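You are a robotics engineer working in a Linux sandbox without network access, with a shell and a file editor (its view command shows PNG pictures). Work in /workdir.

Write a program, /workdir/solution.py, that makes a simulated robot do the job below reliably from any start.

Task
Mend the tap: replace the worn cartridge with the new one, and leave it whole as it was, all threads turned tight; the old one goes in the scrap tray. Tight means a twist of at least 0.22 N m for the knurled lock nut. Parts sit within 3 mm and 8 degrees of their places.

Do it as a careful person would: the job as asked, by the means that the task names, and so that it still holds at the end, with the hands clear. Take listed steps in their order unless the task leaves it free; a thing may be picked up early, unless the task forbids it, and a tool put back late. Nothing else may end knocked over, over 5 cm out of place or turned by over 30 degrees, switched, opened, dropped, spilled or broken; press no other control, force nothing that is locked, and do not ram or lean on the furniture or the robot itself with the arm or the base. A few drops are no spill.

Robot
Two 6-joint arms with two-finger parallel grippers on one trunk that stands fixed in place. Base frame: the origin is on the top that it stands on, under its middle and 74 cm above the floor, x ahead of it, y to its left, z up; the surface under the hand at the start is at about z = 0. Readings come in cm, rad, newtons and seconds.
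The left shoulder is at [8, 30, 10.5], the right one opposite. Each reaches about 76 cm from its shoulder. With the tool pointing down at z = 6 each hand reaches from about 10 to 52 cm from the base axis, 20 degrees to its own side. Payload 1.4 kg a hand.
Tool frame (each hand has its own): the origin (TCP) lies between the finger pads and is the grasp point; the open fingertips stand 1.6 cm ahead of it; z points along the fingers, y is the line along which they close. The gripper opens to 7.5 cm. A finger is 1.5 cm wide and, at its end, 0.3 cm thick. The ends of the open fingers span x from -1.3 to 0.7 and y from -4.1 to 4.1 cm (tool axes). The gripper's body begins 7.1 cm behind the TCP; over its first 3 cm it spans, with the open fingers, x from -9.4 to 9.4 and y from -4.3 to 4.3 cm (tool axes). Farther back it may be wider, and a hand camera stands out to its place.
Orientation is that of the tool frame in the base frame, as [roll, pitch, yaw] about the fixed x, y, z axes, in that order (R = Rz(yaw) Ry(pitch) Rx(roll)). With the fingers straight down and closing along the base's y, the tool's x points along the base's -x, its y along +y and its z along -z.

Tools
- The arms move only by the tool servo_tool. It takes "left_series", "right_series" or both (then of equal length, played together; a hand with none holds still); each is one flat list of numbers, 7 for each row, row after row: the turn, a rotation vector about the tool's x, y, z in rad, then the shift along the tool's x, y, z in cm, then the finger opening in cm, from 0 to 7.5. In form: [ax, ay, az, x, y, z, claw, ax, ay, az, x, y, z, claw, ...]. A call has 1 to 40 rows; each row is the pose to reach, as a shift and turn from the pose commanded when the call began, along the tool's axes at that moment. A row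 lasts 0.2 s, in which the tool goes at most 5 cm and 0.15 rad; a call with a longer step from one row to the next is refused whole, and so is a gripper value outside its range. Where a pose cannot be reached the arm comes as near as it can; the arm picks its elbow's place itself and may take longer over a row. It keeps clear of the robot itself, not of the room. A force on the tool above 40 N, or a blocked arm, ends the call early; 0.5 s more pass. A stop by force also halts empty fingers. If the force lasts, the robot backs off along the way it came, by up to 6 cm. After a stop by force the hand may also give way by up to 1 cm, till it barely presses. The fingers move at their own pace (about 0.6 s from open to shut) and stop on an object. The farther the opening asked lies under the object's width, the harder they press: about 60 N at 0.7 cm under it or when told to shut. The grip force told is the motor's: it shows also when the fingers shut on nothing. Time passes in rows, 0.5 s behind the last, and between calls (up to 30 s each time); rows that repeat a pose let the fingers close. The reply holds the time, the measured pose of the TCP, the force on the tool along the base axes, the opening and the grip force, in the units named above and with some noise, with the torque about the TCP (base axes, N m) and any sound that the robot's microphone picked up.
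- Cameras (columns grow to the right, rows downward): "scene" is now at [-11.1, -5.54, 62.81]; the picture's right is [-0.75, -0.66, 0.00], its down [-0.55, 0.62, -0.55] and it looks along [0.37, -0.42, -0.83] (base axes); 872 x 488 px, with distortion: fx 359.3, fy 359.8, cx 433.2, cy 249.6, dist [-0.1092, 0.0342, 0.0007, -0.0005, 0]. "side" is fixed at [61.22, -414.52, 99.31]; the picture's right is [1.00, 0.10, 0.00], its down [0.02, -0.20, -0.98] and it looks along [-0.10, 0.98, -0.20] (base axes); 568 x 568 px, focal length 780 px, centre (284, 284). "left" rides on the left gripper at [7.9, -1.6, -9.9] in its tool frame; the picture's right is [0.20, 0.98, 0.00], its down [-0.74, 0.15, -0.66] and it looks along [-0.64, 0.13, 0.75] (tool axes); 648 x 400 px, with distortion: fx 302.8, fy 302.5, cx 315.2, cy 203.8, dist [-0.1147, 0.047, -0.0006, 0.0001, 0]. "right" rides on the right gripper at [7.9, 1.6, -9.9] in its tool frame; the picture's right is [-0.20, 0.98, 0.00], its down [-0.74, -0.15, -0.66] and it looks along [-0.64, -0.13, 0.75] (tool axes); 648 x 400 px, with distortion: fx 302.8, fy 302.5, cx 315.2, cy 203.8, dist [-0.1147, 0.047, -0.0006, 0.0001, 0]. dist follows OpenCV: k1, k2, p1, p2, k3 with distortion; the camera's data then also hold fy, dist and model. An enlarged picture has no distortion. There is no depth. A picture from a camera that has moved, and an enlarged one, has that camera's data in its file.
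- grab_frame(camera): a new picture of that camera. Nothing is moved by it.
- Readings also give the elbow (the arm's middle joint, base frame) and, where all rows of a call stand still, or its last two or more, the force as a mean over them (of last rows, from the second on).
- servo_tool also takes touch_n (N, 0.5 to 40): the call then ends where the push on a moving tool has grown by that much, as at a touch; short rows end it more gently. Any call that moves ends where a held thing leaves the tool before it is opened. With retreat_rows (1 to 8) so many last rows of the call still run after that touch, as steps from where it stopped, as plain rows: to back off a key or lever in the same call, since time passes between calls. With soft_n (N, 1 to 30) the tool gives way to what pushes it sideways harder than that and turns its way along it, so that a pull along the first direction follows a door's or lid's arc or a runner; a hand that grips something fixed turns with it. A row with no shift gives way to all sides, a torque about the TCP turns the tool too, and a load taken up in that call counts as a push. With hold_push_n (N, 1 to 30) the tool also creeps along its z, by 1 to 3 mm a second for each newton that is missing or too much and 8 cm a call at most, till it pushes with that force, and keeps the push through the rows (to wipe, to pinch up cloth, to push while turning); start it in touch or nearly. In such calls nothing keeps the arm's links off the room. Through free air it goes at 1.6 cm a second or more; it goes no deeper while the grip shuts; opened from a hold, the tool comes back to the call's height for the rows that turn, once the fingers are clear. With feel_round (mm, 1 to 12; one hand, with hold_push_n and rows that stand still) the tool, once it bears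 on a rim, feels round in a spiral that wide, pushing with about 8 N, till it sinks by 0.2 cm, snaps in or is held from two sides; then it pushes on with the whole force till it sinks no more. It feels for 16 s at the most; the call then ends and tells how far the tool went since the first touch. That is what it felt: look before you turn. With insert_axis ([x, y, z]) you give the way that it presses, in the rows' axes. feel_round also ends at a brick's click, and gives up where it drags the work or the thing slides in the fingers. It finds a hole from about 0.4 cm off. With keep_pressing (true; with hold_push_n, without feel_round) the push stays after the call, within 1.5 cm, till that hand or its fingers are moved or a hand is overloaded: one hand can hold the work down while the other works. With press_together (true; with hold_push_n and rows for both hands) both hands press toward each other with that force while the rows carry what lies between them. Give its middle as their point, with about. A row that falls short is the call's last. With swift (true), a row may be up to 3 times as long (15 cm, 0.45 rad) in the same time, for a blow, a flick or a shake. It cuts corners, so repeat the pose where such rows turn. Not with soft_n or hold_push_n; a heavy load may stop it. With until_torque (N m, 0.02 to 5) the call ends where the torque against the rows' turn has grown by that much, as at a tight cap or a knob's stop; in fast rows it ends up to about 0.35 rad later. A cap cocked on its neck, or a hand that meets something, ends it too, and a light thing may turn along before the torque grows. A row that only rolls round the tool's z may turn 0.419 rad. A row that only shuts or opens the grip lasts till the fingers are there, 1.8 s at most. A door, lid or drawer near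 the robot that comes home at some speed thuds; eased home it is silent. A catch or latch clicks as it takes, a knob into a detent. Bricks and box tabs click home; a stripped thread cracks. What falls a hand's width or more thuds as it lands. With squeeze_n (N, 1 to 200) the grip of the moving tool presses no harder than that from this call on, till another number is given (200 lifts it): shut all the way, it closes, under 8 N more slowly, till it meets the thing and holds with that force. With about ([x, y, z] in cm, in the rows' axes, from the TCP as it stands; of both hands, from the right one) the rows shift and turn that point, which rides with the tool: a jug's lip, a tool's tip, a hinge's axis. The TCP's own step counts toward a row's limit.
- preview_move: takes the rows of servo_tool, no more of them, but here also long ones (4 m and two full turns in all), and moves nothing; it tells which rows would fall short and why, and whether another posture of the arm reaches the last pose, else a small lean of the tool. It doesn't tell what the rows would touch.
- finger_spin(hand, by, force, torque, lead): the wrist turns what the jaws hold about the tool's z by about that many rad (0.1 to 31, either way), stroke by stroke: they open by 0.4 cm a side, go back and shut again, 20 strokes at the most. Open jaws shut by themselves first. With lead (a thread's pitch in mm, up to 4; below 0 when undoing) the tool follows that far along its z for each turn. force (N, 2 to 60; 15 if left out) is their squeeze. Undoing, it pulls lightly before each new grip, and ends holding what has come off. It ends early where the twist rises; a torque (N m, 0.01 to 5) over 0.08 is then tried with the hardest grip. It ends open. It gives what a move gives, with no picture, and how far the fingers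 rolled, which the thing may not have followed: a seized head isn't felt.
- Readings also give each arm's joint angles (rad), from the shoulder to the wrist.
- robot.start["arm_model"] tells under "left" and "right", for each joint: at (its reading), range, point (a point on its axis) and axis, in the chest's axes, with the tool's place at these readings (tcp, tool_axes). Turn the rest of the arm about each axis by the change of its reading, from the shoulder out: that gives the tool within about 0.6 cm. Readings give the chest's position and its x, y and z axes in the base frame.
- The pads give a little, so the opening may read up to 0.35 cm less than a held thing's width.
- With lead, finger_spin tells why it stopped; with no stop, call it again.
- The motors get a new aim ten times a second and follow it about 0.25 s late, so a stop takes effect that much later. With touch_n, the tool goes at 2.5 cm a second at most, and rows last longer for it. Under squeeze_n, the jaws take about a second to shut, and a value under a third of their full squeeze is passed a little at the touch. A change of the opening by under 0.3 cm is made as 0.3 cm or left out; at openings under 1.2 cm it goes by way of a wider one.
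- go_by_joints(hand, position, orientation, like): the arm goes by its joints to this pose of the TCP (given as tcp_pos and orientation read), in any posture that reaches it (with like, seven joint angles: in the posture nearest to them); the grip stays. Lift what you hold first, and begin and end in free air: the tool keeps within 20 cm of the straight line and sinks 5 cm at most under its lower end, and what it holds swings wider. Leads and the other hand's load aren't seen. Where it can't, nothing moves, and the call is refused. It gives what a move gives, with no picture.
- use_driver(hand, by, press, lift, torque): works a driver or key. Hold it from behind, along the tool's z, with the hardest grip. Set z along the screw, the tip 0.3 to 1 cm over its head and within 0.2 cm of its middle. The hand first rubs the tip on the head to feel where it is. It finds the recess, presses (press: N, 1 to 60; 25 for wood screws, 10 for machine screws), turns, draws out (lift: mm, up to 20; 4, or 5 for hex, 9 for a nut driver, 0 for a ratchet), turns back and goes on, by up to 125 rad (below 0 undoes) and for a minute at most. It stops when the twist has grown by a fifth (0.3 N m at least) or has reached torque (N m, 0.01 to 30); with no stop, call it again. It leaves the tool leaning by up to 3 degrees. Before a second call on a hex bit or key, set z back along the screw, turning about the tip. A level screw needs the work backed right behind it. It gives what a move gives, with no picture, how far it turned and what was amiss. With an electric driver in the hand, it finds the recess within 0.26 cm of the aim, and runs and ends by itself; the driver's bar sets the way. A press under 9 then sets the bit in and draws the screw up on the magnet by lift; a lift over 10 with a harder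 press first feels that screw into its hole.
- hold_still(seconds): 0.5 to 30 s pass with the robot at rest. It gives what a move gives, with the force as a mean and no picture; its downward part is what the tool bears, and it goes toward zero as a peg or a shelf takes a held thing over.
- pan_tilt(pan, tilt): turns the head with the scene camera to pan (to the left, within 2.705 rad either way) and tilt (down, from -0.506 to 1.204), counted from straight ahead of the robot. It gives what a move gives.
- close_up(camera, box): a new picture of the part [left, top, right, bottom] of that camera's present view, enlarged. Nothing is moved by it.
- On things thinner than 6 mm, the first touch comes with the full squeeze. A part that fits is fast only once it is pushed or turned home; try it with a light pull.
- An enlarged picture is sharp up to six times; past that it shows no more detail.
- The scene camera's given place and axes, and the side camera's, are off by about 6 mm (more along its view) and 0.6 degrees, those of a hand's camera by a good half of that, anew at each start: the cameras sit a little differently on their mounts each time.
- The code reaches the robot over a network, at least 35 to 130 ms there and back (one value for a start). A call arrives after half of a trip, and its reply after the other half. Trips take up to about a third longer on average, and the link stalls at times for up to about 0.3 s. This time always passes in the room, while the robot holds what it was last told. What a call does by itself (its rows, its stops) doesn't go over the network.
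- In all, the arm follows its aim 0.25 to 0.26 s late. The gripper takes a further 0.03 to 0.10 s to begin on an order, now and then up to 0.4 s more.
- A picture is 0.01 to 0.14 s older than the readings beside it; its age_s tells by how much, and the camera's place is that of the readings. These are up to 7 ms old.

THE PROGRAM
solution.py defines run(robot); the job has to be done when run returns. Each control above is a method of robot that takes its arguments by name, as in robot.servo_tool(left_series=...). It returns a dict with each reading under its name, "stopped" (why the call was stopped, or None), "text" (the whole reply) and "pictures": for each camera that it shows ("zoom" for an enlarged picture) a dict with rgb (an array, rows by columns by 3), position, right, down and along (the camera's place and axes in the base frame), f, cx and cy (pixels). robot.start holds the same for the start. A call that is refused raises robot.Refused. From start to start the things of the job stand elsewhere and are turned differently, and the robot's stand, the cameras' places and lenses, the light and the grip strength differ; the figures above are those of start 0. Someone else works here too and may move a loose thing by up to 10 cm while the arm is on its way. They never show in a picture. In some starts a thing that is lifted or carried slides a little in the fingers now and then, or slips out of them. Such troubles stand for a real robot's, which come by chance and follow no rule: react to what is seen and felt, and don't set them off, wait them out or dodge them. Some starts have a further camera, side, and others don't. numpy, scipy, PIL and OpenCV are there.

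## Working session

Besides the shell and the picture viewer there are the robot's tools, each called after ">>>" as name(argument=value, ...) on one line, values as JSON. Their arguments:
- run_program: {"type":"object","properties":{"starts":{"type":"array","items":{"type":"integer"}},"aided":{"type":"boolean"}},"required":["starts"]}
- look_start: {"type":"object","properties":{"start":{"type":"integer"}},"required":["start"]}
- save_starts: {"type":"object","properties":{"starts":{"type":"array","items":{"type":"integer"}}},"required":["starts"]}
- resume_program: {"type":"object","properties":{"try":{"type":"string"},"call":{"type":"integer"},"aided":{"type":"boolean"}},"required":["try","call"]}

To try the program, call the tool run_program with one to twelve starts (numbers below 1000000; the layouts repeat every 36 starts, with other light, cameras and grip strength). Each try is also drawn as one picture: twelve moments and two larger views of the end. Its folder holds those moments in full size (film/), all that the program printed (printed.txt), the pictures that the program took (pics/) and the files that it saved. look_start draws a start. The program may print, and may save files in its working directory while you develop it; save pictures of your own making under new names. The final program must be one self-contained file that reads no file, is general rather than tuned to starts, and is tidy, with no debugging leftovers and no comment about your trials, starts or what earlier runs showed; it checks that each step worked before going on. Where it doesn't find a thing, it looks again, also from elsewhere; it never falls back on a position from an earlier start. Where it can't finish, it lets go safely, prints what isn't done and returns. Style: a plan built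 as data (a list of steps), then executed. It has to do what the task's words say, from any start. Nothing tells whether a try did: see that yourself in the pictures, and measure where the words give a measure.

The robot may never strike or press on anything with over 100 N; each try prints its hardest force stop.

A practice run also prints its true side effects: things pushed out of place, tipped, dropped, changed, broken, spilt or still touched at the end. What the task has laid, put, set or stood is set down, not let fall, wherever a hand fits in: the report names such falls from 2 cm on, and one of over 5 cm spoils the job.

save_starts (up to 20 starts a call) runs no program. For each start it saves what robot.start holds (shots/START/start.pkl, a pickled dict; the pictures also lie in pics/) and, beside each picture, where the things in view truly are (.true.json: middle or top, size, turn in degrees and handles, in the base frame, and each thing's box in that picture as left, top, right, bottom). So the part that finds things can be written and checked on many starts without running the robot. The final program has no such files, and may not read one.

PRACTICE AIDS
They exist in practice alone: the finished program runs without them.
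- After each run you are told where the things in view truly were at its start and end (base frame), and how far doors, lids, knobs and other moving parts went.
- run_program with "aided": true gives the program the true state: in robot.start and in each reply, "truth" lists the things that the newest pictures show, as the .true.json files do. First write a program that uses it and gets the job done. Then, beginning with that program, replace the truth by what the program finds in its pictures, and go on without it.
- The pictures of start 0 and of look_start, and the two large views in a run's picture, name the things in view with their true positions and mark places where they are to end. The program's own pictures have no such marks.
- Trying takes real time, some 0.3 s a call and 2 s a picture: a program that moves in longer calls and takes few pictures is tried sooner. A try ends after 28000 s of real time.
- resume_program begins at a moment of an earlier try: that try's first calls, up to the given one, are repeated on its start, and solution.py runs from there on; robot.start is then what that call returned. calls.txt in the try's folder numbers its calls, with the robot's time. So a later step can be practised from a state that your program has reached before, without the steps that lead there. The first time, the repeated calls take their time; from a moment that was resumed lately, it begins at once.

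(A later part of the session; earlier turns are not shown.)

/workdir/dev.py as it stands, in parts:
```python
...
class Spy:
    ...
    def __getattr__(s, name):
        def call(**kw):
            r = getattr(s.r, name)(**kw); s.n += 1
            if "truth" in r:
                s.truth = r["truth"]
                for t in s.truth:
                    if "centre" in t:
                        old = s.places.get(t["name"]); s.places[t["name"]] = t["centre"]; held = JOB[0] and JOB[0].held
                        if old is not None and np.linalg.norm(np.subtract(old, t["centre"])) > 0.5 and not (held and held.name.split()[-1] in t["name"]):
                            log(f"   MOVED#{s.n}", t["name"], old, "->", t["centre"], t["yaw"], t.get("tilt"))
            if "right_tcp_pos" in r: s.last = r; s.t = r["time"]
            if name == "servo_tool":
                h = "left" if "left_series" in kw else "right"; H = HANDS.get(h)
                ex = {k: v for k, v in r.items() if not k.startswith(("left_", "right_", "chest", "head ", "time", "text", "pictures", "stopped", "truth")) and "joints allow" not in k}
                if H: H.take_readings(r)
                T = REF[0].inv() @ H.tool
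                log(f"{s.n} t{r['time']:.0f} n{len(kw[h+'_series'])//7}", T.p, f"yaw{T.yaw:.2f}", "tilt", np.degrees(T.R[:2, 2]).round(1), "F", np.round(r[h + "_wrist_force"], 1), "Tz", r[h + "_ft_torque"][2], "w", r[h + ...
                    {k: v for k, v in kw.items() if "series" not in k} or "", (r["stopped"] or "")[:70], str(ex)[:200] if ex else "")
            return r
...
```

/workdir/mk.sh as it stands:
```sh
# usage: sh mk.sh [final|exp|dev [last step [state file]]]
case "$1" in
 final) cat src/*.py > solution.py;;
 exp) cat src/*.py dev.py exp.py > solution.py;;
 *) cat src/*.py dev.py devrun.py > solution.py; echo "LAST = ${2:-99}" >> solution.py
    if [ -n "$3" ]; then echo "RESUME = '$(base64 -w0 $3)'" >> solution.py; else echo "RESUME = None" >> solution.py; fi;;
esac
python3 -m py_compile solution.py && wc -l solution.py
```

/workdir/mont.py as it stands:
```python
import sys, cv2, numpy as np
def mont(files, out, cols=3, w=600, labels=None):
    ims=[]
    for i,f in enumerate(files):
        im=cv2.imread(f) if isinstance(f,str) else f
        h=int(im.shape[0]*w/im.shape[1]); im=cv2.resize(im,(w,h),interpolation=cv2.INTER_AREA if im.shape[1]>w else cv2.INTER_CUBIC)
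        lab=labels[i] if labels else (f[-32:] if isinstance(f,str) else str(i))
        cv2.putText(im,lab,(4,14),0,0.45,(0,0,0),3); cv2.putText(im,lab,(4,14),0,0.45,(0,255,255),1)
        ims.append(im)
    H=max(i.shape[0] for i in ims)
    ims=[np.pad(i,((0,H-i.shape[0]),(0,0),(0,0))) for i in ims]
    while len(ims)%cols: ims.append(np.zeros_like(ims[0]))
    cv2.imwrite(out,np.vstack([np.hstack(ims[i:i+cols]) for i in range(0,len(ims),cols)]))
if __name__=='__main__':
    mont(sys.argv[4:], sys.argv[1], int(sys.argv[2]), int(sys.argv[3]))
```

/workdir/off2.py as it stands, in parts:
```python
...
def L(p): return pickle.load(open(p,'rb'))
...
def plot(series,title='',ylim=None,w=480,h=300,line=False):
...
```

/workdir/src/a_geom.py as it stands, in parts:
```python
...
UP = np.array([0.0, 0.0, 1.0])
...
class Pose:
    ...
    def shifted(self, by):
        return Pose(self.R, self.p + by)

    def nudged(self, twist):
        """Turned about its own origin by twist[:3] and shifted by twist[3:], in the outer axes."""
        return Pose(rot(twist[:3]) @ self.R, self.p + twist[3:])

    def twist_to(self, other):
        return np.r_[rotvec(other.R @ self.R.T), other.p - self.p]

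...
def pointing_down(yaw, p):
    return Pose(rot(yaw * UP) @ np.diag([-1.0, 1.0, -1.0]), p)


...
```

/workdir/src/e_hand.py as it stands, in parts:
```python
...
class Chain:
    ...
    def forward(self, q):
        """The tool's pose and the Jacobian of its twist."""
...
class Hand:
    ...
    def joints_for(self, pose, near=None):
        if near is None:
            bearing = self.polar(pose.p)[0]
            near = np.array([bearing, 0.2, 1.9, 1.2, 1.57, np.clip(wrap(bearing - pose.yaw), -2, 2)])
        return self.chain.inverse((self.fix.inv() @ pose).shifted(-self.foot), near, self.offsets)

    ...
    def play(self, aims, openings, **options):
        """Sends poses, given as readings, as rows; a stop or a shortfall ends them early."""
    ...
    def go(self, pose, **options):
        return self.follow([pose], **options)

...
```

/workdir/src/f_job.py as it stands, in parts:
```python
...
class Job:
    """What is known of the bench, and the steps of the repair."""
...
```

```bash
cd /workdir; sed -i 's/ and "joints allow" not in k}/ and "joints allow" not in k and "stops so far" not in k}/; s/(r\["stopped"\] or "")\[:70\]/(r["stopped"] or "").replace("stopped in ", "").replace("(right hand)", "").replace("the force on the tool changed by as much as was asked", "TOUCH")[:170]/' dev.py; sed -n '/^== 11 /,$p' runs/015_start1/log.txt | cut -c1-190 | sed -n '1,175p' | grep -v "swift\|0.25}  $"
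```

```text
== 11 put in the new cartridge 0 call 143 real 403
144 t237 n8 [10.75 -8.82 10.34] yaw0.78 tilt [-0.6  0.3] F [-1.9 -0.9 -2.4] Tz -0.06 w 4.37 0.1   
   fit#146 new cartridge sup 0.91 tap [11.01 -8.97 -0.09] yaw 26.3 tilt 0.9 | tool [-0.13 -0.39 10.43] [0.  1.4] moved 0.33 cpu 0.6
147 t239 n3 [11.02 -8.99 10.38] yaw0.60 tilt [-0.3  0.2] F [-3.3 -0.9 -0.4] Tz 0.02 w 4.37 0.1   
148 t242 n13 [11.03 -8.91  5.43] yaw0.58 tilt [-0.1  0.3] F [-1.1  0.5  1.9] Tz 0.02 w 4.37 0.1 {'touch_n': 10}  
   fit#150 new cartridge sup 0.90 tap [10.93 -8.93 -0.17] yaw 26.2 tilt 0.9 | tool [0.1  0.01 5.61] [-0.3  1.2] moved 0.12 cpu 0.6
151 t244 n2 [10.8  -8.91  5.11] yaw0.58 tilt [-0.4  0.2] F [-0.6 -0.1  3.1] Tz 0.05 w 4.37 0.1   
152 t245 n2 [10.89 -8.93  5.1 ] yaw0.58 tilt [-0.1  0. ] F [ 0.4 -0.3  1.4] Tz 0.03 w 4.37 0.1   
153 t247 n2 [10.93 -8.94  5.05] yaw0.57 tilt [ 0.2 -0.1] F [-4.4 -2.3  0.4] Tz 0.03 w 2.27 32.2 {'squeeze_n': 40}  
154 t248 n5 [11.04 -8.84  6.18] yaw0.57 tilt [ 0.5 -0. ] F [ 1.  -0.1 -3.5] Tz 0.08 w 2.27 32.1   
   fit#156 new cartridge sup 0.87 tap [11.15 -8.87  0.94] yaw 25.7 tilt 1.0 | tool [-0.04 -0.05  5.25] [-0.1  0.7] moved 0.06 cpu 0.6
157 t252 n12 [-0.11  0.08 12.62] yaw0.12 tilt [-0.2  0. ] F [3.6 3.8 1.1] Tz 0.03 w 2.27 32.5   
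   see#158 True [-0.08  0.1  -0.29] [ 0.04 -0.01 -0.07]
   fit#159 new cartridge sup 0.91 tap [-0.06  0.02  7.29] yaw -0.1 tilt 0.8 | tool [-0.03 -0.04  5.25] [-0.3  0.6] moved 0.04 cpu 0.6
160 t254 n2 [ 0.04 -0.08 12.65] yaw0.11 tilt [0.6 0.8] F [3.5 4.4 1.7] Tz 0.03 w 2.27 31.5   
161 t255 n2 [-0.01  0.02 12.69] yaw0.12 tilt [0.6 0.8] F [-3.5 -2.2 -1.5] Tz -0.02 w 2.27 31.7   
162 t256 n2 [ 0.07  0.06 12.64] yaw0.12 tilt [0.4 0.8] F [-2.8 -2.7 -3.2] Tz -0.06 w 2.27 32.0   
163 t262 n30 [-0.05 -0.07  8.74] yaw0.12 tilt [0.3 0.7] F [0.3 1.5 3.8] Tz -0.06 w 2.27 31.7 {'touch_n': 14}  
164 t264 n2 [-0.05 -0.09  8.67] yaw0.12 tilt [0.2 0.5] F [-0.7  0.   1.6] Tz 0.01 w 4.37 0.1   
165 t266 n8 [ 0.09  0.1  13.23] yaw0.13 tilt [-0.2  0.2] F [ 0.1 -2.  -1.2] Tz 0.05 w 4.37 0.0   
166 t267 n2 [ 0.14  0.11 13.29] yaw0.10 tilt [-0.1  0.3] F [0.8 1.8 0.8] Tz 0.02 w 7.48 0.1   
   see#167 True [-0.04 -0.06  0.26] [-0.07  0.07 -0.01]
   fit#168 new cartridge sup 0.88 tap [-0.   -0.05  3.62] yaw -0.1 tilt 0.4 | tool [ 0.09 -0.26  9.66] [0.4 0.4] moved 0.05 cpu 0.6
   TRUTH new cartridge [23.5, -10.0, 7.4] -90.0 0 [3.6, 11.2]
   TRUTH worn cartridge [37.6, -31.7, 4.2] -92.0 0 [0.4, 8.0]
== 12 screw the lock nut tight 0 call 168 real 464
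169 t271 n12 [-11.17  15.67   7.42] yaw0.22 tilt [-0.5 -0.2] F [-1.3 -6.6 -1.9] Tz 0.08 w 6.89 0.1   
   fit#171 lock nut sup 0.83 tap [-11.16  15.97   0.5 ] yaw -51.0 tilt 0.7 | tool [-0.14  0.3   6.92] [ 0.9 -0.7] moved 0.33 cpu 0.1
172 t272 n1 [-11.26  15.75   7.3 ] yaw0.22 tilt [-0.6 -0.3] F [-1.7 -5.9 -1.6] Tz 0.03 w 6.89 0.1   
173 t275 n13 [-11.29  15.93   2.48] yaw0.21 tilt [-0.5  0.1] F [-0.6 -0.5  1.2] Tz -0.02 w 6.89 0.1 {'touch_n': 10}  
   fit#175 lock nut sup 0.79 tap [-11.11  15.95   0.4 ] yaw -50.6 tilt 0.7 | tool [-0.2  -0.03  2.08] [ 0.8 -0.5] moved 0.12 cpu 0.1
176 t276 n2 [-11.1   15.94   2.18] yaw0.21 tilt [-0.5  0.1] F [-2.  -0.1  1.4] Tz -0.03 w 6.89 0.0   
177 t278 n2 [-11.14  15.95   2.2 ] yaw0.21 tilt [-0.4  0.2] F [1.6 4.5 5.1] Tz -0.03 w 4.73 32.2 {'squeeze_n': 40}  
178 t280 n5 [-11.08  16.06   3.17] yaw0.21 tilt [-0.3  0.2] F [ 0.   0.4 -4. ] Tz -0.03 w 4.73 32.6   
   fit#180 lock nut sup 0.77 tap [-10.97  16.09   1.37] yaw -50.2 tilt 2.0 | tool [-0.12 -0.    1.8 ] [2.2 0.2] moved 0.08 cpu 0.1
181 t284 n14 [ 0.15 -0.03 13.48] yaw0.08 tilt [-1.6 -0.6] F [2.9 3.1 1.1] Tz -0.04 w 4.73 32.0   
   see#182 True [ 0.08 -0.06  0.01] [-0.02  0.03  0.03]
   fit#183 lock nut sup 0.86 tap [ 0.19 -0.01 11.72] yaw -59.2 tilt 0.5 | tool [-0.1  -0.    1.78] [1.7 0.1] moved 0.02 cpu 0.1
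184 t287 n11 [ 0.08 -0.07 10.08] yaw0.09 tilt [-1.5 -0.5] F [1.2 0.3 0.7] Tz 0.0 w 4.73 32.0 {'touch_n': 12}  
   see#185 True [0.04 0.04 0.01] [ 0.02 -0.08  0.04]
   fit#186 lock nut sup 0.78 tap [ 0.15 -0.15  8.33] yaw -58.8 tilt 0.6 | tool [-0.1   0.    1.78] [2.1 0. ] moved 0.00 cpu 0.1
187 t288 n2 [-0.   -0.06 10.12] yaw0.09 tilt [-1.6 -0.3] F [-1.  -1.8  0. ] Tz 0.02 w 4.73 32.4   
188 t289 n2 [-0.1  -0.02 10.12] yaw0.09 tilt [-2.1  0.1] F [-1.6 -1.1 -0.6] Tz -0.02 w 4.73 32.4   
189 t290 n2 [-0.04  0.11 10.08] yaw0.09 tilt [-2.3 -0. ] F [-4.8 -3.4 -2.9] Tz 0.02 w 4.73 32.3   
190 t294 n18 [-0.09  0.01  8.09] yaw0.09 tilt [-2.5 -0.4] F [1.5 1.2 7.4] Tz 0.0 w 4.73 31.2 {'touch_n': 14}  
191 t295 n2 [-0.04  0.06  7.95] yaw0.09 tilt [-2.4 -0.3] F [-0.9 -1.2  1.8] Tz 0.03 w 6.92 0.2   
194 t302 n2 [-0.2   0.12  7.95] yaw2.97 tilt [-0.3  0.3] F [-0.1 -0.2 -0.4] Tz -0.02 w 4.87 12.4 {'squeeze_n': 15}  
197 t311 n2 [ 0.02 -0.    7.78] yaw-1.17 tilt [-0.1  0.3] F [1.1 1.3 0.8] Tz 0.01 w 6.89 0.1   
200 t318 n2 [-0.14  0.17  8.26] yaw2.94 tilt [-0.4  0.2] F [-1.4 -1.   0.5] Tz -0.09 w 4.87 15.8 {'squeeze_n': 15}  
203 t326 n2 [-0.12  0.15  7.98] yaw-1.19 tilt [-0.2  0.2] F [4.4 2.6 1.2] Tz 0.04 w 6.94 0.0   
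206 t334 n2 [-0.18  0.14  8.03] yaw2.94 tilt [-0.9  0.3] F [-3.1 -4.  -0.2] Tz -0.06 w 4.82 13.7 {'squeeze_n': 15}  
209 t342 n2 [-0.1   0.13  7.82] yaw-1.20 tilt [-0.8  0.4] F [4.5 1.7 1.3] Tz 0.06 w 6.92 0.1   
212 t350 n2 [-0.27  0.14  7.96] yaw2.93 tilt [-0.9  0.8] F [0.9 1.8 0.4] Tz 0.0 w 4.73 15.6 {'squeeze_n': 15}  
215 t358 n2 [-0.1   0.32  7.67] yaw-1.20 tilt [-0.7  1.2] F [-1.5 -1.1  1.3] Tz 0.04 w 6.92 0.1   
218 t366 n2 [-0.39  0.24  7.95] yaw2.94 tilt [-1.2  0.7] F [-3.6 -4.8  0.5] Tz -0.03 w 4.76 11.1 {'squeeze_n': 15}  
219 t371 n20 [0.43 0.32 7.67] yaw0.30 tilt [0.3 0.9] F [-4.9 -3.1 -0.2] Tz -0.09 w 4.76 12.4 {'until_torque': 0.25} stopped in row 20 (right hand): the torque grew by the amount asked; t 
220 t372 n2 [0.39 0.32 7.67] yaw0.31 tilt [0.3 0.9] F [ 0.  -0.2 -0.1] Tz -0.02 w 6.86 0.1   
   see#222 True [ 0.04  0.02 -0.15] [ 0.05  0.01 -0.04]
223 t374 n2 [-0.01  0.03  7.78] yaw0.07 tilt [-0.3  0.1] F [ 2.7  2.2 -0.1] Tz 0.05 w 6.86 0.1   
224 t375 n2 [-0.    0.02  7.81] yaw0.07 tilt [-0.1  0.1] F [2.8 3.5 0.3] Tz 0.01 w 6.86 0.1   
225 t376 n2 [-0.   -0.01  7.8 ] yaw0.08 tilt [ 0.1 -0.1] F [3.2 1.8 0.8] Tz -0.01 w 6.86 0.1   
226 t378 n2 [-0.05  0.08  7.78] yaw0.08 tilt [0.2 0.1] F [ 2.3  2.5 -0.5] Tz 0.0 w 4.82 54.2 {'squeeze_n': 60}  
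227 t386 n40 [ 0.3  -0.06  7.71] yaw-0.17 tilt [1.1 0. ] F [-0.2  0.3  0. ] Tz -0.01 w 4.68 47.1 {'until_torque': 0.45} stopped in row 23 (right hand): the torque grew by the amount asked; t
228 t388 n10 [ 0.53 -0.   11.3 ] yaw-0.15 tilt [ 1.4 -0.2] F [2.7 3.  2.9] Tz 0.2 w 0.84 53.7  stopped in row 7 (right hand): the held thing left the tool; the comma 
229 t390 n5 [ 0.19  0.23 13.43] yaw0.05 tilt [0.8 0.4] F [ 0.9 -0.3  0.4] Tz -0.01 w 7.5 0.0   
   see#230 True [-0.13 -0.04 -0.16] [ 0.01 -0.04 -0.01]
   fit#231 lock nut sup 0.89 tap [-0.01 -0.01  5.94] yaw -1.7 tilt 0.4 | tool [ 0.32 -0.23  7.47] [-0.7  0.6] moved 0.02 cpu 0.1
   TRUTH knurled lock nut [23.5, -10.0, 6.7] -58.0 0 [5.9, 7.4]
== 13 put on the red ring 0 call 231 real 659
232 t393 n12 [ -0.21 -18.44   7.37] yaw-0.04 tilt [-0.2  0. ] F [0.  0.9 2.2] Tz -0.04 w 5.4 0.0   
   fit#234 red ring sup 0.89 tap [  0.11 -18.4    0.03] yaw -29.0 tilt 0.9 | tool [-0.34  0.05  7.35] [0.1 0.9] moved 0.19 cpu 0.1
235 t394 n1 [ -0.35 -18.39   7.2 ] yaw-0.04 tilt [-0.3  0. ] F [ 4.  -1.7  1.1] Tz -0.03 w 5.4 0.0   
236 t398 n14 [ -0.38 -18.3    1.71] yaw-0.03 tilt [-0.1  0. ] F [1.4 0.6 1.4] Tz -0.04 w 5.4 0.1 {'touch_n': 10}  
   fit#238 red ring sup 0.85 tap [  0.27 -18.25  -0.14] yaw -29.4 tilt 0.8 | tool [-0.65  0.06  1.85] [0.2 0.8] moved 0.28 cpu 0.1
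239 t399 n2 [ -0.15 -18.21   1.54] yaw-0.02 tilt [-0.6  0.1] F [-4.7 -1.2  0.3] Tz -0.08 w 5.4 0.0   
240 t400 n2 [  0.57 -18.18   1.67] yaw-0.00 tilt [0.3 0.1] F [-3.7 -0.9 -0.9] Tz -0.07 w 5.4 0.2   
241 t401 n2 [  0.46 -18.19   1.54] yaw-0.00 tilt [0.2 0. ] F [ 3.8 -0.8  1. ] Tz -0.05 w 5.4 0.1   
242 t403 n2 [  0.48 -18.25   1.61] yaw0.00 tilt [ 0.5 -0. ] F [ 2.6 -0.6  0. ] Tz -0.02 w 3.28 26.6 {'squeeze_n': 25}  
243 t405 n6 [  0.64 -18.23   2.8 ] yaw0.00 tilt [ 0.9 -0. ] F [ 1.   0.1 -2.8] Tz -0.03 w 3.28 26.8   
   fit#245 red ring sup 0.94 tap [  0.51 -18.24   1.06] yaw -27.6 tilt 1.1 | tool [ 0.16 -0.01  1.74] [-0.3  0.9] moved 0.07 cpu 0.1
246 t408 n14 [-0.05  0.02 13.55] yaw0.11 tilt [0.7 1.5] F [-3.5 -3.3 -3.2] Tz 0.08 w 3.28 27.0   
   see#247 True [0.09 0.11 0.06] [-0.04  0.01  0.03]
   fit#248 red ring sup 0.97 tap [-0.23  0.05 11.84] yaw -21.0 tilt 0.5 | tool [ 0.16 -0.01  1.74] [-0.4  1.2] moved 0.01 cpu 0.1
249 t411 n8 [-0.19 -0.12 11.28] yaw0.10 tilt [0.4 1.4] F [3.8 3.2 1.8] Tz -0.03 w 3.28 27.1 {'touch_n': 12}  
   see#250 True [-0.06  0.07  0.15] [-0.03  0.05 -0.02]
   fit#251 red ring sup 0.93 tap [-0.35 -0.07  9.5 ] yaw -21.5 tilt 0.6 | tool [ 0.15 -0.02  1.76] [0.1 1.3] moved 0.03 cpu 0.1
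252 t412 n2 [ 0.26  0.08 11.36] yaw0.09 tilt [0.5 1.6] F [-4.2 -2.5 -2.5] Tz 0.04 w 3.28 26.2   
253 t413 n2 [ 0.37  0.03 11.34] yaw0.08 tilt [0.2 1.2] F [-2.1 -0.9 -0.9] Tz 0.05 w 3.28 26.7   
254 t414 n2 [ 0.23 -0.01 11.32] yaw0.08 tilt [-0.3  1.1] F [0.1 0.5 0. ] Tz 0.0 w 3.28 26.5   
255 t418 n19 [-0.42 -0.06 10.08] yaw0.08 tilt [-1.9  1.8] F [-2.3 -2.2 -0.7] Tz -0.01 w 3.25 25.1 {'touch_n': 14} stopped in row 15 (right hand): the force on the tool changed by as mu 
256 t420 n10 [ 0.17  0.08 13.58] yaw0.09 tilt [-0.5  1.4] F [-3.9 -3.2 -2.6] Tz 0.0 w 3.25 24.5   
   see#257 True [ 0.14 -0.1  -0.02] [-0.01 -0.    0.03]
   fit#258 red ring sup 0.51 tap [ 0.2   0.13 12.42] yaw -21.5 tilt 10.5 | tool [-0.05  0.02  1.19] [10.8  1.2] moved 0.60 cpu 0.1
   fit#259 red ring sup 0.42 tap [ 0.05  0.11 12.27] yaw -20.9 tilt 7.5 | tool [ 0.1  -0.    1.34] [-7.1  1.5] moved 0.42 cpu 0.1
   fit#260 red ring sup 0.76 tap [ 0.36  0.15 12.28] yaw -15.9 tilt 22.8 | tool [-0.22  0.01  1.34] [22.4 -0.3] moved 0.51 cpu 0.1
261 t423 n5 [ 0.48 -0.1  12.97] yaw0.06 tilt [-17.1   1.4] F [-5.8 -1.7 -2.7] Tz -0.03 w 3.25 24.9   
262 t424 n2 [ 0.28  0.04 13.08] yaw0.06 tilt [-18.1   2.3] F [-2.3 -1.4 -0.6] Tz -0.04 w 3.25 24.1   
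263 t425 n2 [ 0.31 -0.06 13.07] yaw0.06 tilt [-18.2   2.1] F [-5.  -2.4 -1.9] Tz -0.03 w 3.25 24.1   
264 t427 n8 [ 0.2  0.1 11. ] yaw0.08 tilt [-22.   -0.9] F [-4.4 -3.2 -2. ] Tz -0.04 w 3.25 24.1 {'touch_n': 12}  
   see#265 True [ 0.38 -0.42 -0.76] [0.37 0.08 0.04]
   fit#266 red ring sup 0.92 tap [0.27 0.21 9.75] yaw -12.8 tilt 6.3 | tool [-0.21  0.02  1.31] [25.7 -3. ] moved 0.03 cpu 0.1
267 t428 n2 [ 0.51  0.07 10.88] yaw0.07 tilt [-21.8  -0.9] F [ 1.5 -0.7  2.9] Tz -0.01 w 3.25 24.7   
268 t429 n2 [ 0.32  0.07 10.78] yaw0.06 tilt [-21.9  -1.4] F [-0.4  0.7 -0.2] Tz 0.06 w 3.25 25.2   
269 t430 n2 [ 0.35  0.04 10.78] yaw0.06 tilt [-21.9  -1.4] F [1.  0.8 1.5] Tz 0.01 w 3.25 24.4   
270 t434 n19 [0.25 0.1  9.8 ] yaw0.06 tilt [-24.5  -3.4] F [-2.8 -5.   1.6] Tz 0.0 w 3.25 24.1 {'touch_n': 14} stopped in row 14 (right hand): the force on the tool changed by as mu 
271 t436 n9 [ 0.32 -0.16 12.84] yaw0.05 tilt [-18.9   0.7] F [-0.6  0.3 -1.6] Tz 0.02 w 3.25 23.5   
   see#272 True [-0.1   0.09  0.48] [-0.17  0.11 -0.05]
   fit#273 red ring sup 0.67 tap [-0.06 -0.02 11.37] yaw -13.9 tilt 10.5 | tool [-0.27  0.    1.42] [27.7 -2.3] moved 0.12 cpu 0.1
274 t437 n2 [ 0.68  0.03 13.23] yaw0.02 tilt [-18.3   4. ] F [3.4 3.9 0.9] Tz -0.01 w 3.25 23.5   
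275 t438 n2 [ 0.34  0.05 13.04] yaw0.02 tilt [-19.1   4.1] F [4.7 2.4 1.3] Tz 0.0 w 3.25 23.8   
276 t439 n2 [ 0.6   0.35 13.24] yaw0.03 tilt [-18.4   4.5] F [-4.8 -2.4 -2. ] Tz -0.02 w 3.25 23.7   
277 t442 n8 [ 0.43  0.54 11.23] yaw0.04 tilt [-22.2   1.7] F [-3.3 -3.2 -0.4] Tz -0.07 w 3.25 23.7 {'touch_n': 12}  
   see#278 True [ 0.08  0.01 -0.4 ] [ 0.12 -0.11  0.08]
   fit#279 red ring sup 0.77 tap [0.26 0.47 9.92] yaw -19.6 tilt 9.3 | tool [-0.27 -0.02  1.39] [29.9 -0.1] moved 0.03 cpu 0.1
280 t443 n2 [ 0.5  -0.04 10.91] yaw0.04 tilt [-24.3   2.1] F [-1.7  2.   2. ] Tz -0.03 w 3.25 23.7   
281 t444 n2 [ 0.4  -0.04 10.81] yaw0.05 tilt [-24.8   1.9] F [-3.9 -2.2  1.3] Tz -0.02 w 3.25 23.6   
282 t445 n2 [ 0.45 -0.05 10.88] yaw0.04 tilt [-25.    2.4] F [-1.5  0.9  1.6] Tz -0.06 w 3.25 23.7   
283 t449 n19 [0.29 0.02 9.61] yaw0.05 tilt [-28.6   0.4] F [3.1 0.3 3. ] Tz 0.06 w 3.25 24.0 {'touch_n': 14} stopped in row 17 (right hand): the force on the tool changed by as mu 
284 t451 n10 [ 0.43  0.01 12.87] yaw0.03 tilt [-21.    5.5] F [6.4 3.  1.3] Tz 0.01 w 3.25 24.0   
   see#285 True [-0.05  0.09  0.49] [-0.09  0.08 -0.05]
   fit#286 red ring sup 0.66 tap [ 0.1   0.23 11.42] yaw -18.5 tilt 13.0 | tool [-0.29 -0.01  1.39] [30.6 -0.7] moved 0.02 cpu 0.1
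287 t453 n2 [ 0.51 -0.11 13.03] yaw0.02 tilt [-20.7   5.8] F [-1.2  0.3 -3.6] Tz 0.06 w 3.25 23.3   
288 t454 n2 [ 0.57  0.07 13.15] yaw0.01 tilt [-20.5   6. ] F [-2.3 -1.3 -2.2] Tz 0.06 w 3.25 23.5   
289 t455 n2 [ 0.34  0.08 13.11] yaw0.01 tilt [-20.9   6.1] F [4.6 1.2 0.6] Tz 0.05 w 3.25 23.3   
290 t457 n8 [ 0.41  0.38 11.13] yaw0.02 tilt [-24.5   3.6] F [-4.4 -3.1 -1.6] Tz -0.05 w 3.25 23.3 {'touch_n': 12}  
   see#291 True [ 0.08 -0.18 -0.51] [ 0.13 -0.1   0.03]
   fit#292 red ring sup 0.65 tap [0.26 0.39 9.7 ] yaw -19.5 tilt 11.3 | tool [-0.37 -0.01  1.44] [32.8 -0.9] moved 0.10 cpu 0.1
293 t458 n2 [ 0.59  0.11 10.9 ] yaw0.02 tilt [-24.9   3.7] F [-1.3  0.3  1.6] Tz -0.02 w 3.25 23.2   
294 t459 n2 [ 0.46  0.03 10.9 ] yaw0.02 tilt [-25.1   3.6] F [1.2 1.  2.3] Tz 0.0 w 3.25 23.4   
295 t460 n2 [ 0.46  0.03 10.85] yaw0.02 tilt [-25.2   3.5] F [-3.3 -1.4  0. ] Tz 0.0 w 3.25 23.4   
296 t464 n19 [0.2  0.02 9.75] yaw0.03 tilt [-29.1   1.5] F [ 3.  -0.6  3.2] Tz 0.02 w 3.25 24.0 {'touch_n': 14} stopped in row 17 (right hand): the force on the tool changed by as mu 
297 t467 n10 [ 0.37  0.01 12.92] yaw0.01 tilt [-22.2   6.1] F [ 3.3  2.4 -0.3] Tz 0.03 w 3.25 23.6   
!! TROUBLE the red ring doesn't go on
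== 13 put on the red ring 1 call 297 real 803
298 t468 n2 [ 0.45  0.01 12.95] yaw0.00 tilt [-21.8   6.4] F [4.8 3.4 0.9] Tz 0.02 w 3.25 23.6   
   see#299 True [0.05 0.17 0.61] [-0.12  0.13 -0.03]
   fit#300 red ring sup 0.57 tap [ 0.13  0.31 11.37] yaw -19.7 tilt 14.8 | tool [-0.41 -0.01  1.51] [32.9 -0.8] moved 0.08 cpu 0.1
   fit#301 red ring sup 0.74 tap [ 0.06  0.28 11.77] yaw -28.5 tilt 8.8 | tool [-0.2   0.01  1.17] [29.2  3.7] moved 0.34 cpu 0.1
302 t469 n2 [ 0.4  -0.05 12.83] yaw0.03 tilt [-22.    6.8] F [ 2.7  2.2 -0.3] Tz -0.03 w 3.25 23.7   
303 t470 n2 [ 0.44 -0.   12.92] yaw0.04 tilt [-22.1   7.3] F [-3.5  0.2 -2.3] Tz 0.0 w 3.25 22.9   
304 t471 n2 [ 0.47 -0.05 12.9 ] yaw0.03 tilt [-22.3   7.7] F [-2.3 -0.3 -0.4] Tz -0.03 w 3.25 23.2   
305 t473 n8 [ 0.4   0.12 11.01] yaw0.05 tilt [-26.    5.2] F [2.4 0.  3.2] Tz 0.05 w 3.25 23.5 {'touch_n': 12}  
   see#306 True [ 0.01 -0.13 -0.65] [ 0.17 -0.12  0.06]
   fit#307 red ring sup 0.67 tap [0.24 0.14 9.92] yaw -28.9 tilt 5.0 | tool [-0.22 -0.    1.18] [29.2  4.9] moved 0.03 cpu 0.1
308 t475 n2 [ 0.22 -0.03 10.72] yaw0.06 tilt [-27.4   4.3] F [-4.9 -3.2 -1.5] Tz -0.08 w 3.25 23.4   
309 t476 n2 [ 0.27 -0.16 10.67] yaw0.06 tilt [-27.2   4.4] F [ 4.7  2.8 -0.4] Tz -0.02 w 3.25 22.9   
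310 t477 n2 [ 0.26 -0.09 10.66] yaw0.06 tilt [-27.    4.2] F [ 0.6  0.  -1.3] Tz -0.07 w 3.25 23.4   
311 t480 n19 [ 0.23 -0.02  9.76] yaw0.07 tilt [-29.3   3.1] F [7.2 2.4 4.7] Tz 0.06 w 3.25 23.0 {'touch_n': 14} stopped in row 16 (right hand): the force on the tool changed by as mu 
312 t483 n9 [ 0.41 -0.2  12.68] yaw0.05 tilt [-22.9   7.4] F [ 3.8  2.5 -0.1] Tz 0.01 w 3.25 23.4   
   see#313 True [-0.06  0.2   0.49] [-0.18  0.08 -0.07]
   fit#314 red ring sup 0.64 tap [-0.05  0.05 11.44] yaw -28.1 tilt 7.9 | tool [-0.22  0.    1.19] [28.5  5. ] moved 0.01 cpu 0.1
315 t484 n2 [ 0.32 -0.03 12.82] yaw0.04 tilt [-22.4   7.6] F [ 2.4  0.8 -1.4] Tz 0.03 w 3.25 23.3   
316 t485 n2 [ 0.52  0.01 12.93] yaw0.04 tilt [-22.1   7.8] F [-1.   1.2 -2.4] Tz -0.01 w 3.25 23.1   
317 t486 n2 [ 0.48 -0.02 12.97] yaw0.04 tilt [-22.1   7.8] F [4.8 2.1 1.6] Tz -0.02 w 3.25 23.7   
318 t488 n8 [ 0.36  0.01 11.  ] yaw0.05 tilt [-26.    5.2] F [ 0.1 -1.1  1.9] Tz -0.05 w 3.25 23.5 {'touch_n': 12}  
   see#319 True [ 0.06 -0.12 -0.43] [ 0.14 -0.11  0.07]
```

```bash
cd /workdir; cat > exp.py <<'E'
JOB=[None]
def run(robot):
    robot = Spy(robot); job = Job(robot)
    hand = job.hands["right"]; rng = np.random.default_rng(1); rec = []
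    def to_q(q, rows=1, hold=1, tag=""):
        q0 = to_q.q
        aims = [hand.chain.forward(q0 + (q - q0) * (i + 1) / rows)[0] for i in range(rows)]
        r = hand.play(aims + [aims[-1]] * hold, [7.5] * (rows + hold)); to_q.q = q
        rec.append((tag, q.copy(), hand.q.copy(), np.r_[hand.force, hand.torque], r["right_tcp_pos"], r["right_orientation"]))
    P = pointing_down(0.6, (13, -4, 17)); hand.go(P); P = pointing_down(0.6, (13, -4, 11)); hand.go(P)
    to_q.q = q0 = hand.joints_for(P, hand.q)
    for i in range(50):
        size = rng.choice([0.05, 0.1, 0.2, 0.5])
        T = hand.chain.forward(to_q.q)[0]
        T = T.nudged(np.r_[rng.normal(0, size / 20, 3), rng.normal(0, size, 3)] + 0.2 * T.twist_to(P))
        to_q(hand.joints_for(T, to_q.q), 2, tag="walk")
    down = hand.joints_for(P.shifted(-UP), q0) - q0
    s = np.where(np.abs(down) > 1e-3, np.sign(down), 1)
    for i in range(12):
        T = P.shifted(np.r_[rng.normal(0, 0.1, 2), 0]); q = hand.joints_for(T, q0)
        to_q(q - 0.02 * s - 0.5 * down, 2, 0, tag="back")
        to_q(q, (2, 5)[i % 2], tag="fwd")
        to_q(hand.joints_for(T.shifted(-0.4 * UP), q0), 3, tag="d1")
        if i % 3 == 0: to_q(hand.joints_for(T.shifted(-2 * UP), q0), 10, tag="d2")
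    pickle.dump((rec, down), open("rec.pkl", "wb"))
    pickle.dump((robot.start["arm_model"], robot.start["chest position"]), open("model.pkl", "wb"))
E
sh mk.sh exp
```

```text
1528 solution.py
```

>>> run_program(starts=[0,1,36], aided=true)

```text
start 0: the program crashed; ended at 4 s after 1 calls; force stops 0; side effects: none; picture: runs/016_start0/film.png
truly, at the start (base frame, cm): new cartridge middle [33.4, -18.2, 3.8], turned 48.0 degrees; chrome dome cover middle [23.5, -10.0, 7.5], turned -90.0 degrees; tap lever middle [19.9, -10.0, 11.3], turned -90.0 degrees; scrap tray top [28.3, -34.1, 0.4], turned -109.0 degrees; scrap tray middle [28.3, -34.1, 1.4], turned -109.0 degrees; shower head carton middle [50.0, 42.0, 4.0], turned -99.0 degrees; cartridge carton middle [58.0, -41.0, 4.8], turned -99.0 degrees; leaflet middle [53.1, 3.1, 13.3], turned -79.0 degrees; shower hose carton middle [52.0, -62.0, 3.0], turned -99.0 degrees
truly, at the end (base frame, cm): new cartridge middle [33.4, -18.2, 3.8], turned 48.0 degrees; chrome dome cover middle [23.5, -10.0, 7.5], turned -90.0 degrees; tap lever middle [19.9, -10.0, 11.3], turned -90.0 degrees; scrap tray top [28.3, -34.1, 0.4], turned -109.0 degrees; shower head carton middle [50.0, 42.0, 4.0], turned -99.0 degrees; leaflet middle [53.1, 3.1, 13.3], turned -79.0 degrees; scrap tray middle [28.3, -34.1, 1.4], turned -109.0 degrees
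Traceback (most recent call last):
  File "solution.py", line 1512, in run
    P = pointing_down(0.6, (13, -4, 17)); hand.go(P); P = pointing_down(0.6, (13, -4, 11)); hand.go(P)
                                          ~~~~~~~^^^
  File "solution.py", line 898, in go
    return self.follow([pose], **options)
           ~~~~~~~~~~~^^^^^^^^^^^^^^^^^^^
  File "solution.py", line 875, in follow
    return self.play(rows, [self.opening] * len(rows), **options)
           ~~~~~~~~~^^^^^^^^^^^^^^^^^^^^^^^^^^^^^^^^^^^^^^^^^^^^^
  File "solution.py", line 884, in play
    reply = self.robot.servo_tool(**{self.side + "_series": np.ravel(series).tolist()}, **options)
  File "solution.py", line 1495, in call
    T = REF[0].inv() @ H.tool
                       ^^^^^^
AttributeError: 'NoneType' object has no attribute 'tool'

start 1: the program crashed; ended at 4 s after 1 calls; force stops 0; side effects: none; picture: runs/016_start1/film.png
truly, at the start (base frame, cm): new cartridge middle [34.4, -18.8, 3.8], turned -64.0 degrees; chrome dome cover middle [23.5, -10.0, 7.5], turned -90.0 degrees; tap lever middle [19.9, -10.0, 11.3], turned -90.0 degrees; scrap tray top [36.9, -31.8, 0.4], turned -25.0 degrees; scrap tray middle [36.9, -31.8, 1.4], turned -25.0 degrees; shower head carton middle [50.0, 42.0, 4.0], turned -99.0 degrees; cartridge carton middle [58.0, -41.0, 4.8], turned -99.0 degrees; leaflet middle [58.8, -3.0, 13.3], turned -88.0 degrees; shower hose carton middle [52.0, -62.0, 3.0], turned -99.0 degrees
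truly, at the end (base frame, cm): new cartridge middle [34.4, -18.8, 3.8], turned -64.0 degrees; chrome dome cover middle [23.5, -10.0, 7.5], turned -90.0 degrees; tap lever middle [19.9, -10.0, 11.3], turned -90.0 degrees; scrap tray top [36.9, -31.8, 0.4], turned -25.0 degrees; shower head carton middle [50.0, 42.0, 4.0], turned -99.0 degrees; leaflet middle [58.8, -3.0, 13.3], turned -88.0 degrees; scrap tray middle [36.9, -31.8, 1.4], turned -25.0 degrees
Traceback (most recent call last):
  File "solution.py", line 1512, in run
    P = pointing_down(0.6, (13, -4, 17)); hand.go(P); P = pointing_down(0.6, (13, -4, 11)); hand.go(P)
                                          ~~~~~~~^^^
  File "solution.py", line 898, in go
    return self.follow([pose], **options)
           ~~~~~~~~~~~^^^^^^^^^^^^^^^^^^^
  File "solution.py", line 875, in follow
    return self.play(rows, [self.opening] * len(rows), **options)
           ~~~~~~~~~^^^^^^^^^^^^^^^^^^^^^^^^^^^^^^^^^^^^^^^^^^^^^
  File "solution.py", line 884, in play
    reply = self.robot.servo_tool(**{self.side + "_series": np.ravel(series).tolist()}, **options)
  File "solution.py", line 1495, in call
    T = REF[0].inv() @ H.tool
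                       ^^^^^^
AttributeError: 'NoneType' object has no attribute 'tool'

start 36: the program crashed; ended at 4 s after 1 calls; force stops 0; side effects: none; picture: runs/016_start36/film.png
truly, at the start (base frame, cm): new cartridge middle [33.4, -18.2, 3.8], turned 48.0 degrees; chrome dome cover middle [23.5, -10.0, 7.5], turned -90.0 degrees; tap lever middle [19.9, -10.0, 11.3], turned -90.0 degrees; scrap tray top [28.3, -34.1, 0.4], turned -109.0 degrees; scrap tray middle [28.3, -34.1, 1.4], turned -109.0 degrees; shower head carton middle [50.0, 42.0, 4.0], turned -99.0 degrees; cartridge carton middle [58.0, -41.0, 4.8], turned -99.0 degrees; leaflet middle [53.1, 3.1, 13.3], turned -79.0 degrees; shower hose carton middle [52.0, -62.0, 3.0], turned -99.0 degrees
truly, at the end (base frame, cm): new cartridge middle [33.4, -18.2, 3.8], turned 48.0 degrees; chrome dome cover middle [23.5, -10.0, 7.5], turned -90.0 degrees; tap lever middle [19.9, -10.0, 11.3], turned -90.0 degrees; scrap tray top [28.3, -34.1, 0.4], turned -109.0 degrees; shower head carton middle [50.0, 42.0, 4.0], turned -99.0 degrees; leaflet middle [53.1, 3.1, 13.3], turned -79.0 degrees; scrap tray middle [28.3, -34.1, 1.4], turned -109.0 degrees
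Traceback (most recent call last):
  File "solution.py", line 1512, in run
    P = pointing_down(0.6, (13, -4, 17)); hand.go(P); P = pointing_down(0.6, (13, -4, 11)); hand.go(P)
                                          ~~~~~~~^^^
  File "solution.py", line 898, in go
    return self.follow([pose], **options)
           ~~~~~~~~~~~^^^^^^^^^^^^^^^^^^^
  File "solution.py", line 875, in follow
    return self.play(rows, [self.opening] * len(rows), **options)
           ~~~~~~~~~^^^^^^^^^^^^^^^^^^^^^^^^^^^^^^^^^^^^^^^^^^^^^
  File "solution.py", line 884, in play
    reply = self.robot.servo_tool(**{self.side + "_series": np.ravel(series).tolist()}, **options)
  File "solution.py", line 1495, in call
    T = REF[0].inv() @ H.tool
                       ^^^^^^
AttributeError: 'NoneType' object has no attribute 'tool'
```

```bash
cd /workdir; sed -i 's/job = Job(robot)$/job = Job(robot); HANDS.update(job.hands)/' exp.py; sh mk.sh exp
```

```text
1528 solution.py
```

>>> run_program(starts=[0,1], aided=true)

```text
start 0: the program ran to its end; ended at 129 s after 92 calls; force stops 0; side effects: none; picture: runs/017_start0/film.png
truly, at the start (base frame, cm): new cartridge middle [33.4, -18.2, 3.8], turned 48.0 degrees; chrome dome cover middle [23.5, -10.0, 7.5], turned -90.0 degrees; tap lever middle [19.9, -10.0, 11.3], turned -90.0 degrees; scrap tray top [28.3, -34.1, 0.4], turned -109.0 degrees; scrap tray middle [28.3, -34.1, 1.4], turned -109.0 degrees; shower head carton middle [50.0, 42.0, 4.0], turned -99.0 degrees; cartridge carton middle [58.0, -41.0, 4.8], turned -99.0 degrees; leaflet middle [53.1, 3.1, 13.3], turned -79.0 degrees; shower hose carton middle [52.0, -62.0, 3.0], turned -99.0 degrees
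truly, at the end (base frame, cm): new cartridge middle [33.4, -18.2, 3.8], turned 48.0 degrees; chrome dome cover middle [23.5, -10.0, 7.5], turned -90.0 degrees; tap lever middle [19.9, -10.0, 11.3], turned -90.0 degrees; scrap tray top [28.3, -34.1, 0.4], turned -109.0 degrees; shower head carton middle [50.0, 42.0, 4.0], turned -99.0 degrees; leaflet middle [53.1, 3.1, 13.3], turned -79.0 degrees; scrap tray middle [28.3, -34.1, 1.4], turned -109.0 degrees

start 1: the program crashed; ended at 10 s after 7 calls; force stops 5, the hardest at 61 N; side effects: btap lever is still touched; picture: runs/017_start1/film.png
truly, at the start (base frame, cm): new cartridge middle [34.4, -18.8, 3.8], turned -64.0 degrees; chrome dome cover middle [23.5, -10.0, 7.5], turned -90.0 degrees; tap lever middle [19.9, -10.0, 11.3], turned -90.0 degrees; scrap tray top [36.9, -31.8, 0.4], turned -25.0 degrees; scrap tray middle [36.9, -31.8, 1.4], turned -25.0 degrees; shower head carton middle [50.0, 42.0, 4.0], turned -99.0 degrees; cartridge carton middle [58.0, -41.0, 4.8], turned -99.0 degrees; leaflet middle [58.8, -3.0, 13.3], turned -88.0 degrees; shower hose carton middle [52.0, -62.0, 3.0], turned -99.0 degrees
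truly, at the end (base frame, cm): new cartridge middle [34.4, -18.8, 3.8], turned -64.0 degrees; chrome dome cover middle [23.5, -10.0, 7.5], turned -90.0 degrees; tap lever middle [19.9, -10.0, 11.3], turned -90.0 degrees; scrap tray top [36.9, -31.8, 0.4], turned -25.0 degrees; shower head carton middle [50.0, 42.0, 4.0], turned -99.0 degrees; leaflet middle [58.8, -3.0, 13.3], turned -88.0 degrees; scrap tray middle [36.9, -31.8, 1.4], turned -25.0 degrees
Traceback (most recent call last):
  File "solution.py", line 1518, in run
    to_q(hand.joints_for(T, to_q.q), 2, tag="walk")
    ~~~~^^^^^^^^^^^^^^^^^^^^^^^^^^^^^^^^^^^^^^^^^^^
  File "solution.py", line 1510, in to_q
    r = hand.play(aims + [aims[-1]] * hold, [7.5] * (rows + hold)); to_q.q = q
  File "solution.py", line 884, in play
    reply = self.robot.servo_tool(**{self.side + "_series": np.ravel(series).tolist()}, **options)
  File "solution.py", line 1482, in call
    r = getattr(s.r, name)(**kw); s.n += 1
Refused: row 1 steps farther than a row can; nothing moved
```

```bash
cd /workdir; cat > t11.py <<'E'
exec(open('off2.py').read())
ims=[]
for d in sorted(glob.glob('runs/017_*')):
    rec,down=L(d+'/rec.pkl'); print(d,'down',down*1000)
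    C=np.array([r[1] for r in rec]); Q=np.array([r[2] for r in rec]); tags=np.array([r[0] for r in rec])
    lag=(C-Q)*1000; dq=np.diff(Q,axis=0,prepend=Q[:1])*1000
    for t in ('back','fwd','d1','d2'): print(t,lag[tags==t].mean(0).round(1),lag[tags==t].std(0).round(1))
    ims+=[plot([(dq[tags=='walk',j],lag[tags=='walk',j])],f'j{j}',w=430,h=230) for j in range(6)]
mont(ims,'view/a.png',3,430)
E
python3 t11.py
```

```text
runs/017_start0 down [  0.      3.26   36.114 -39.374  -0.      0.   ]
back [-3.8 -6.  -1.2 12.4 -8.9 -8.6] [2.2 3.9 5.5 4.8 0.8 2.4]
fwd [ 0.5  0.3  3.7 -5.7  8.7  7.7] [2.6 2.1 3.6 3.4 1.  2. ]
d1 [ 0.5 -1.5  6.6 -6.8  8.7  6.3] [2.1 2.8 4.3 4.3 1.  1.8]
d2 [ 0.3  1.2 10.6  2.7  7.9  4.4] [1.9 2.4 2.  4.3 1.  2.2]Traceback (most recent call last):
  File "/workdir/t11.py", line 4, in <module>
    rec,down=L(d+'/rec.pkl'); print(d,'down',down*1000)
             ~^^^^^^^^^^^^^^
  File "<string>", line 6, in L
FileNotFoundError: [Errno 2] No such file or directory: 'runs/017_start1/rec.pkl'
```

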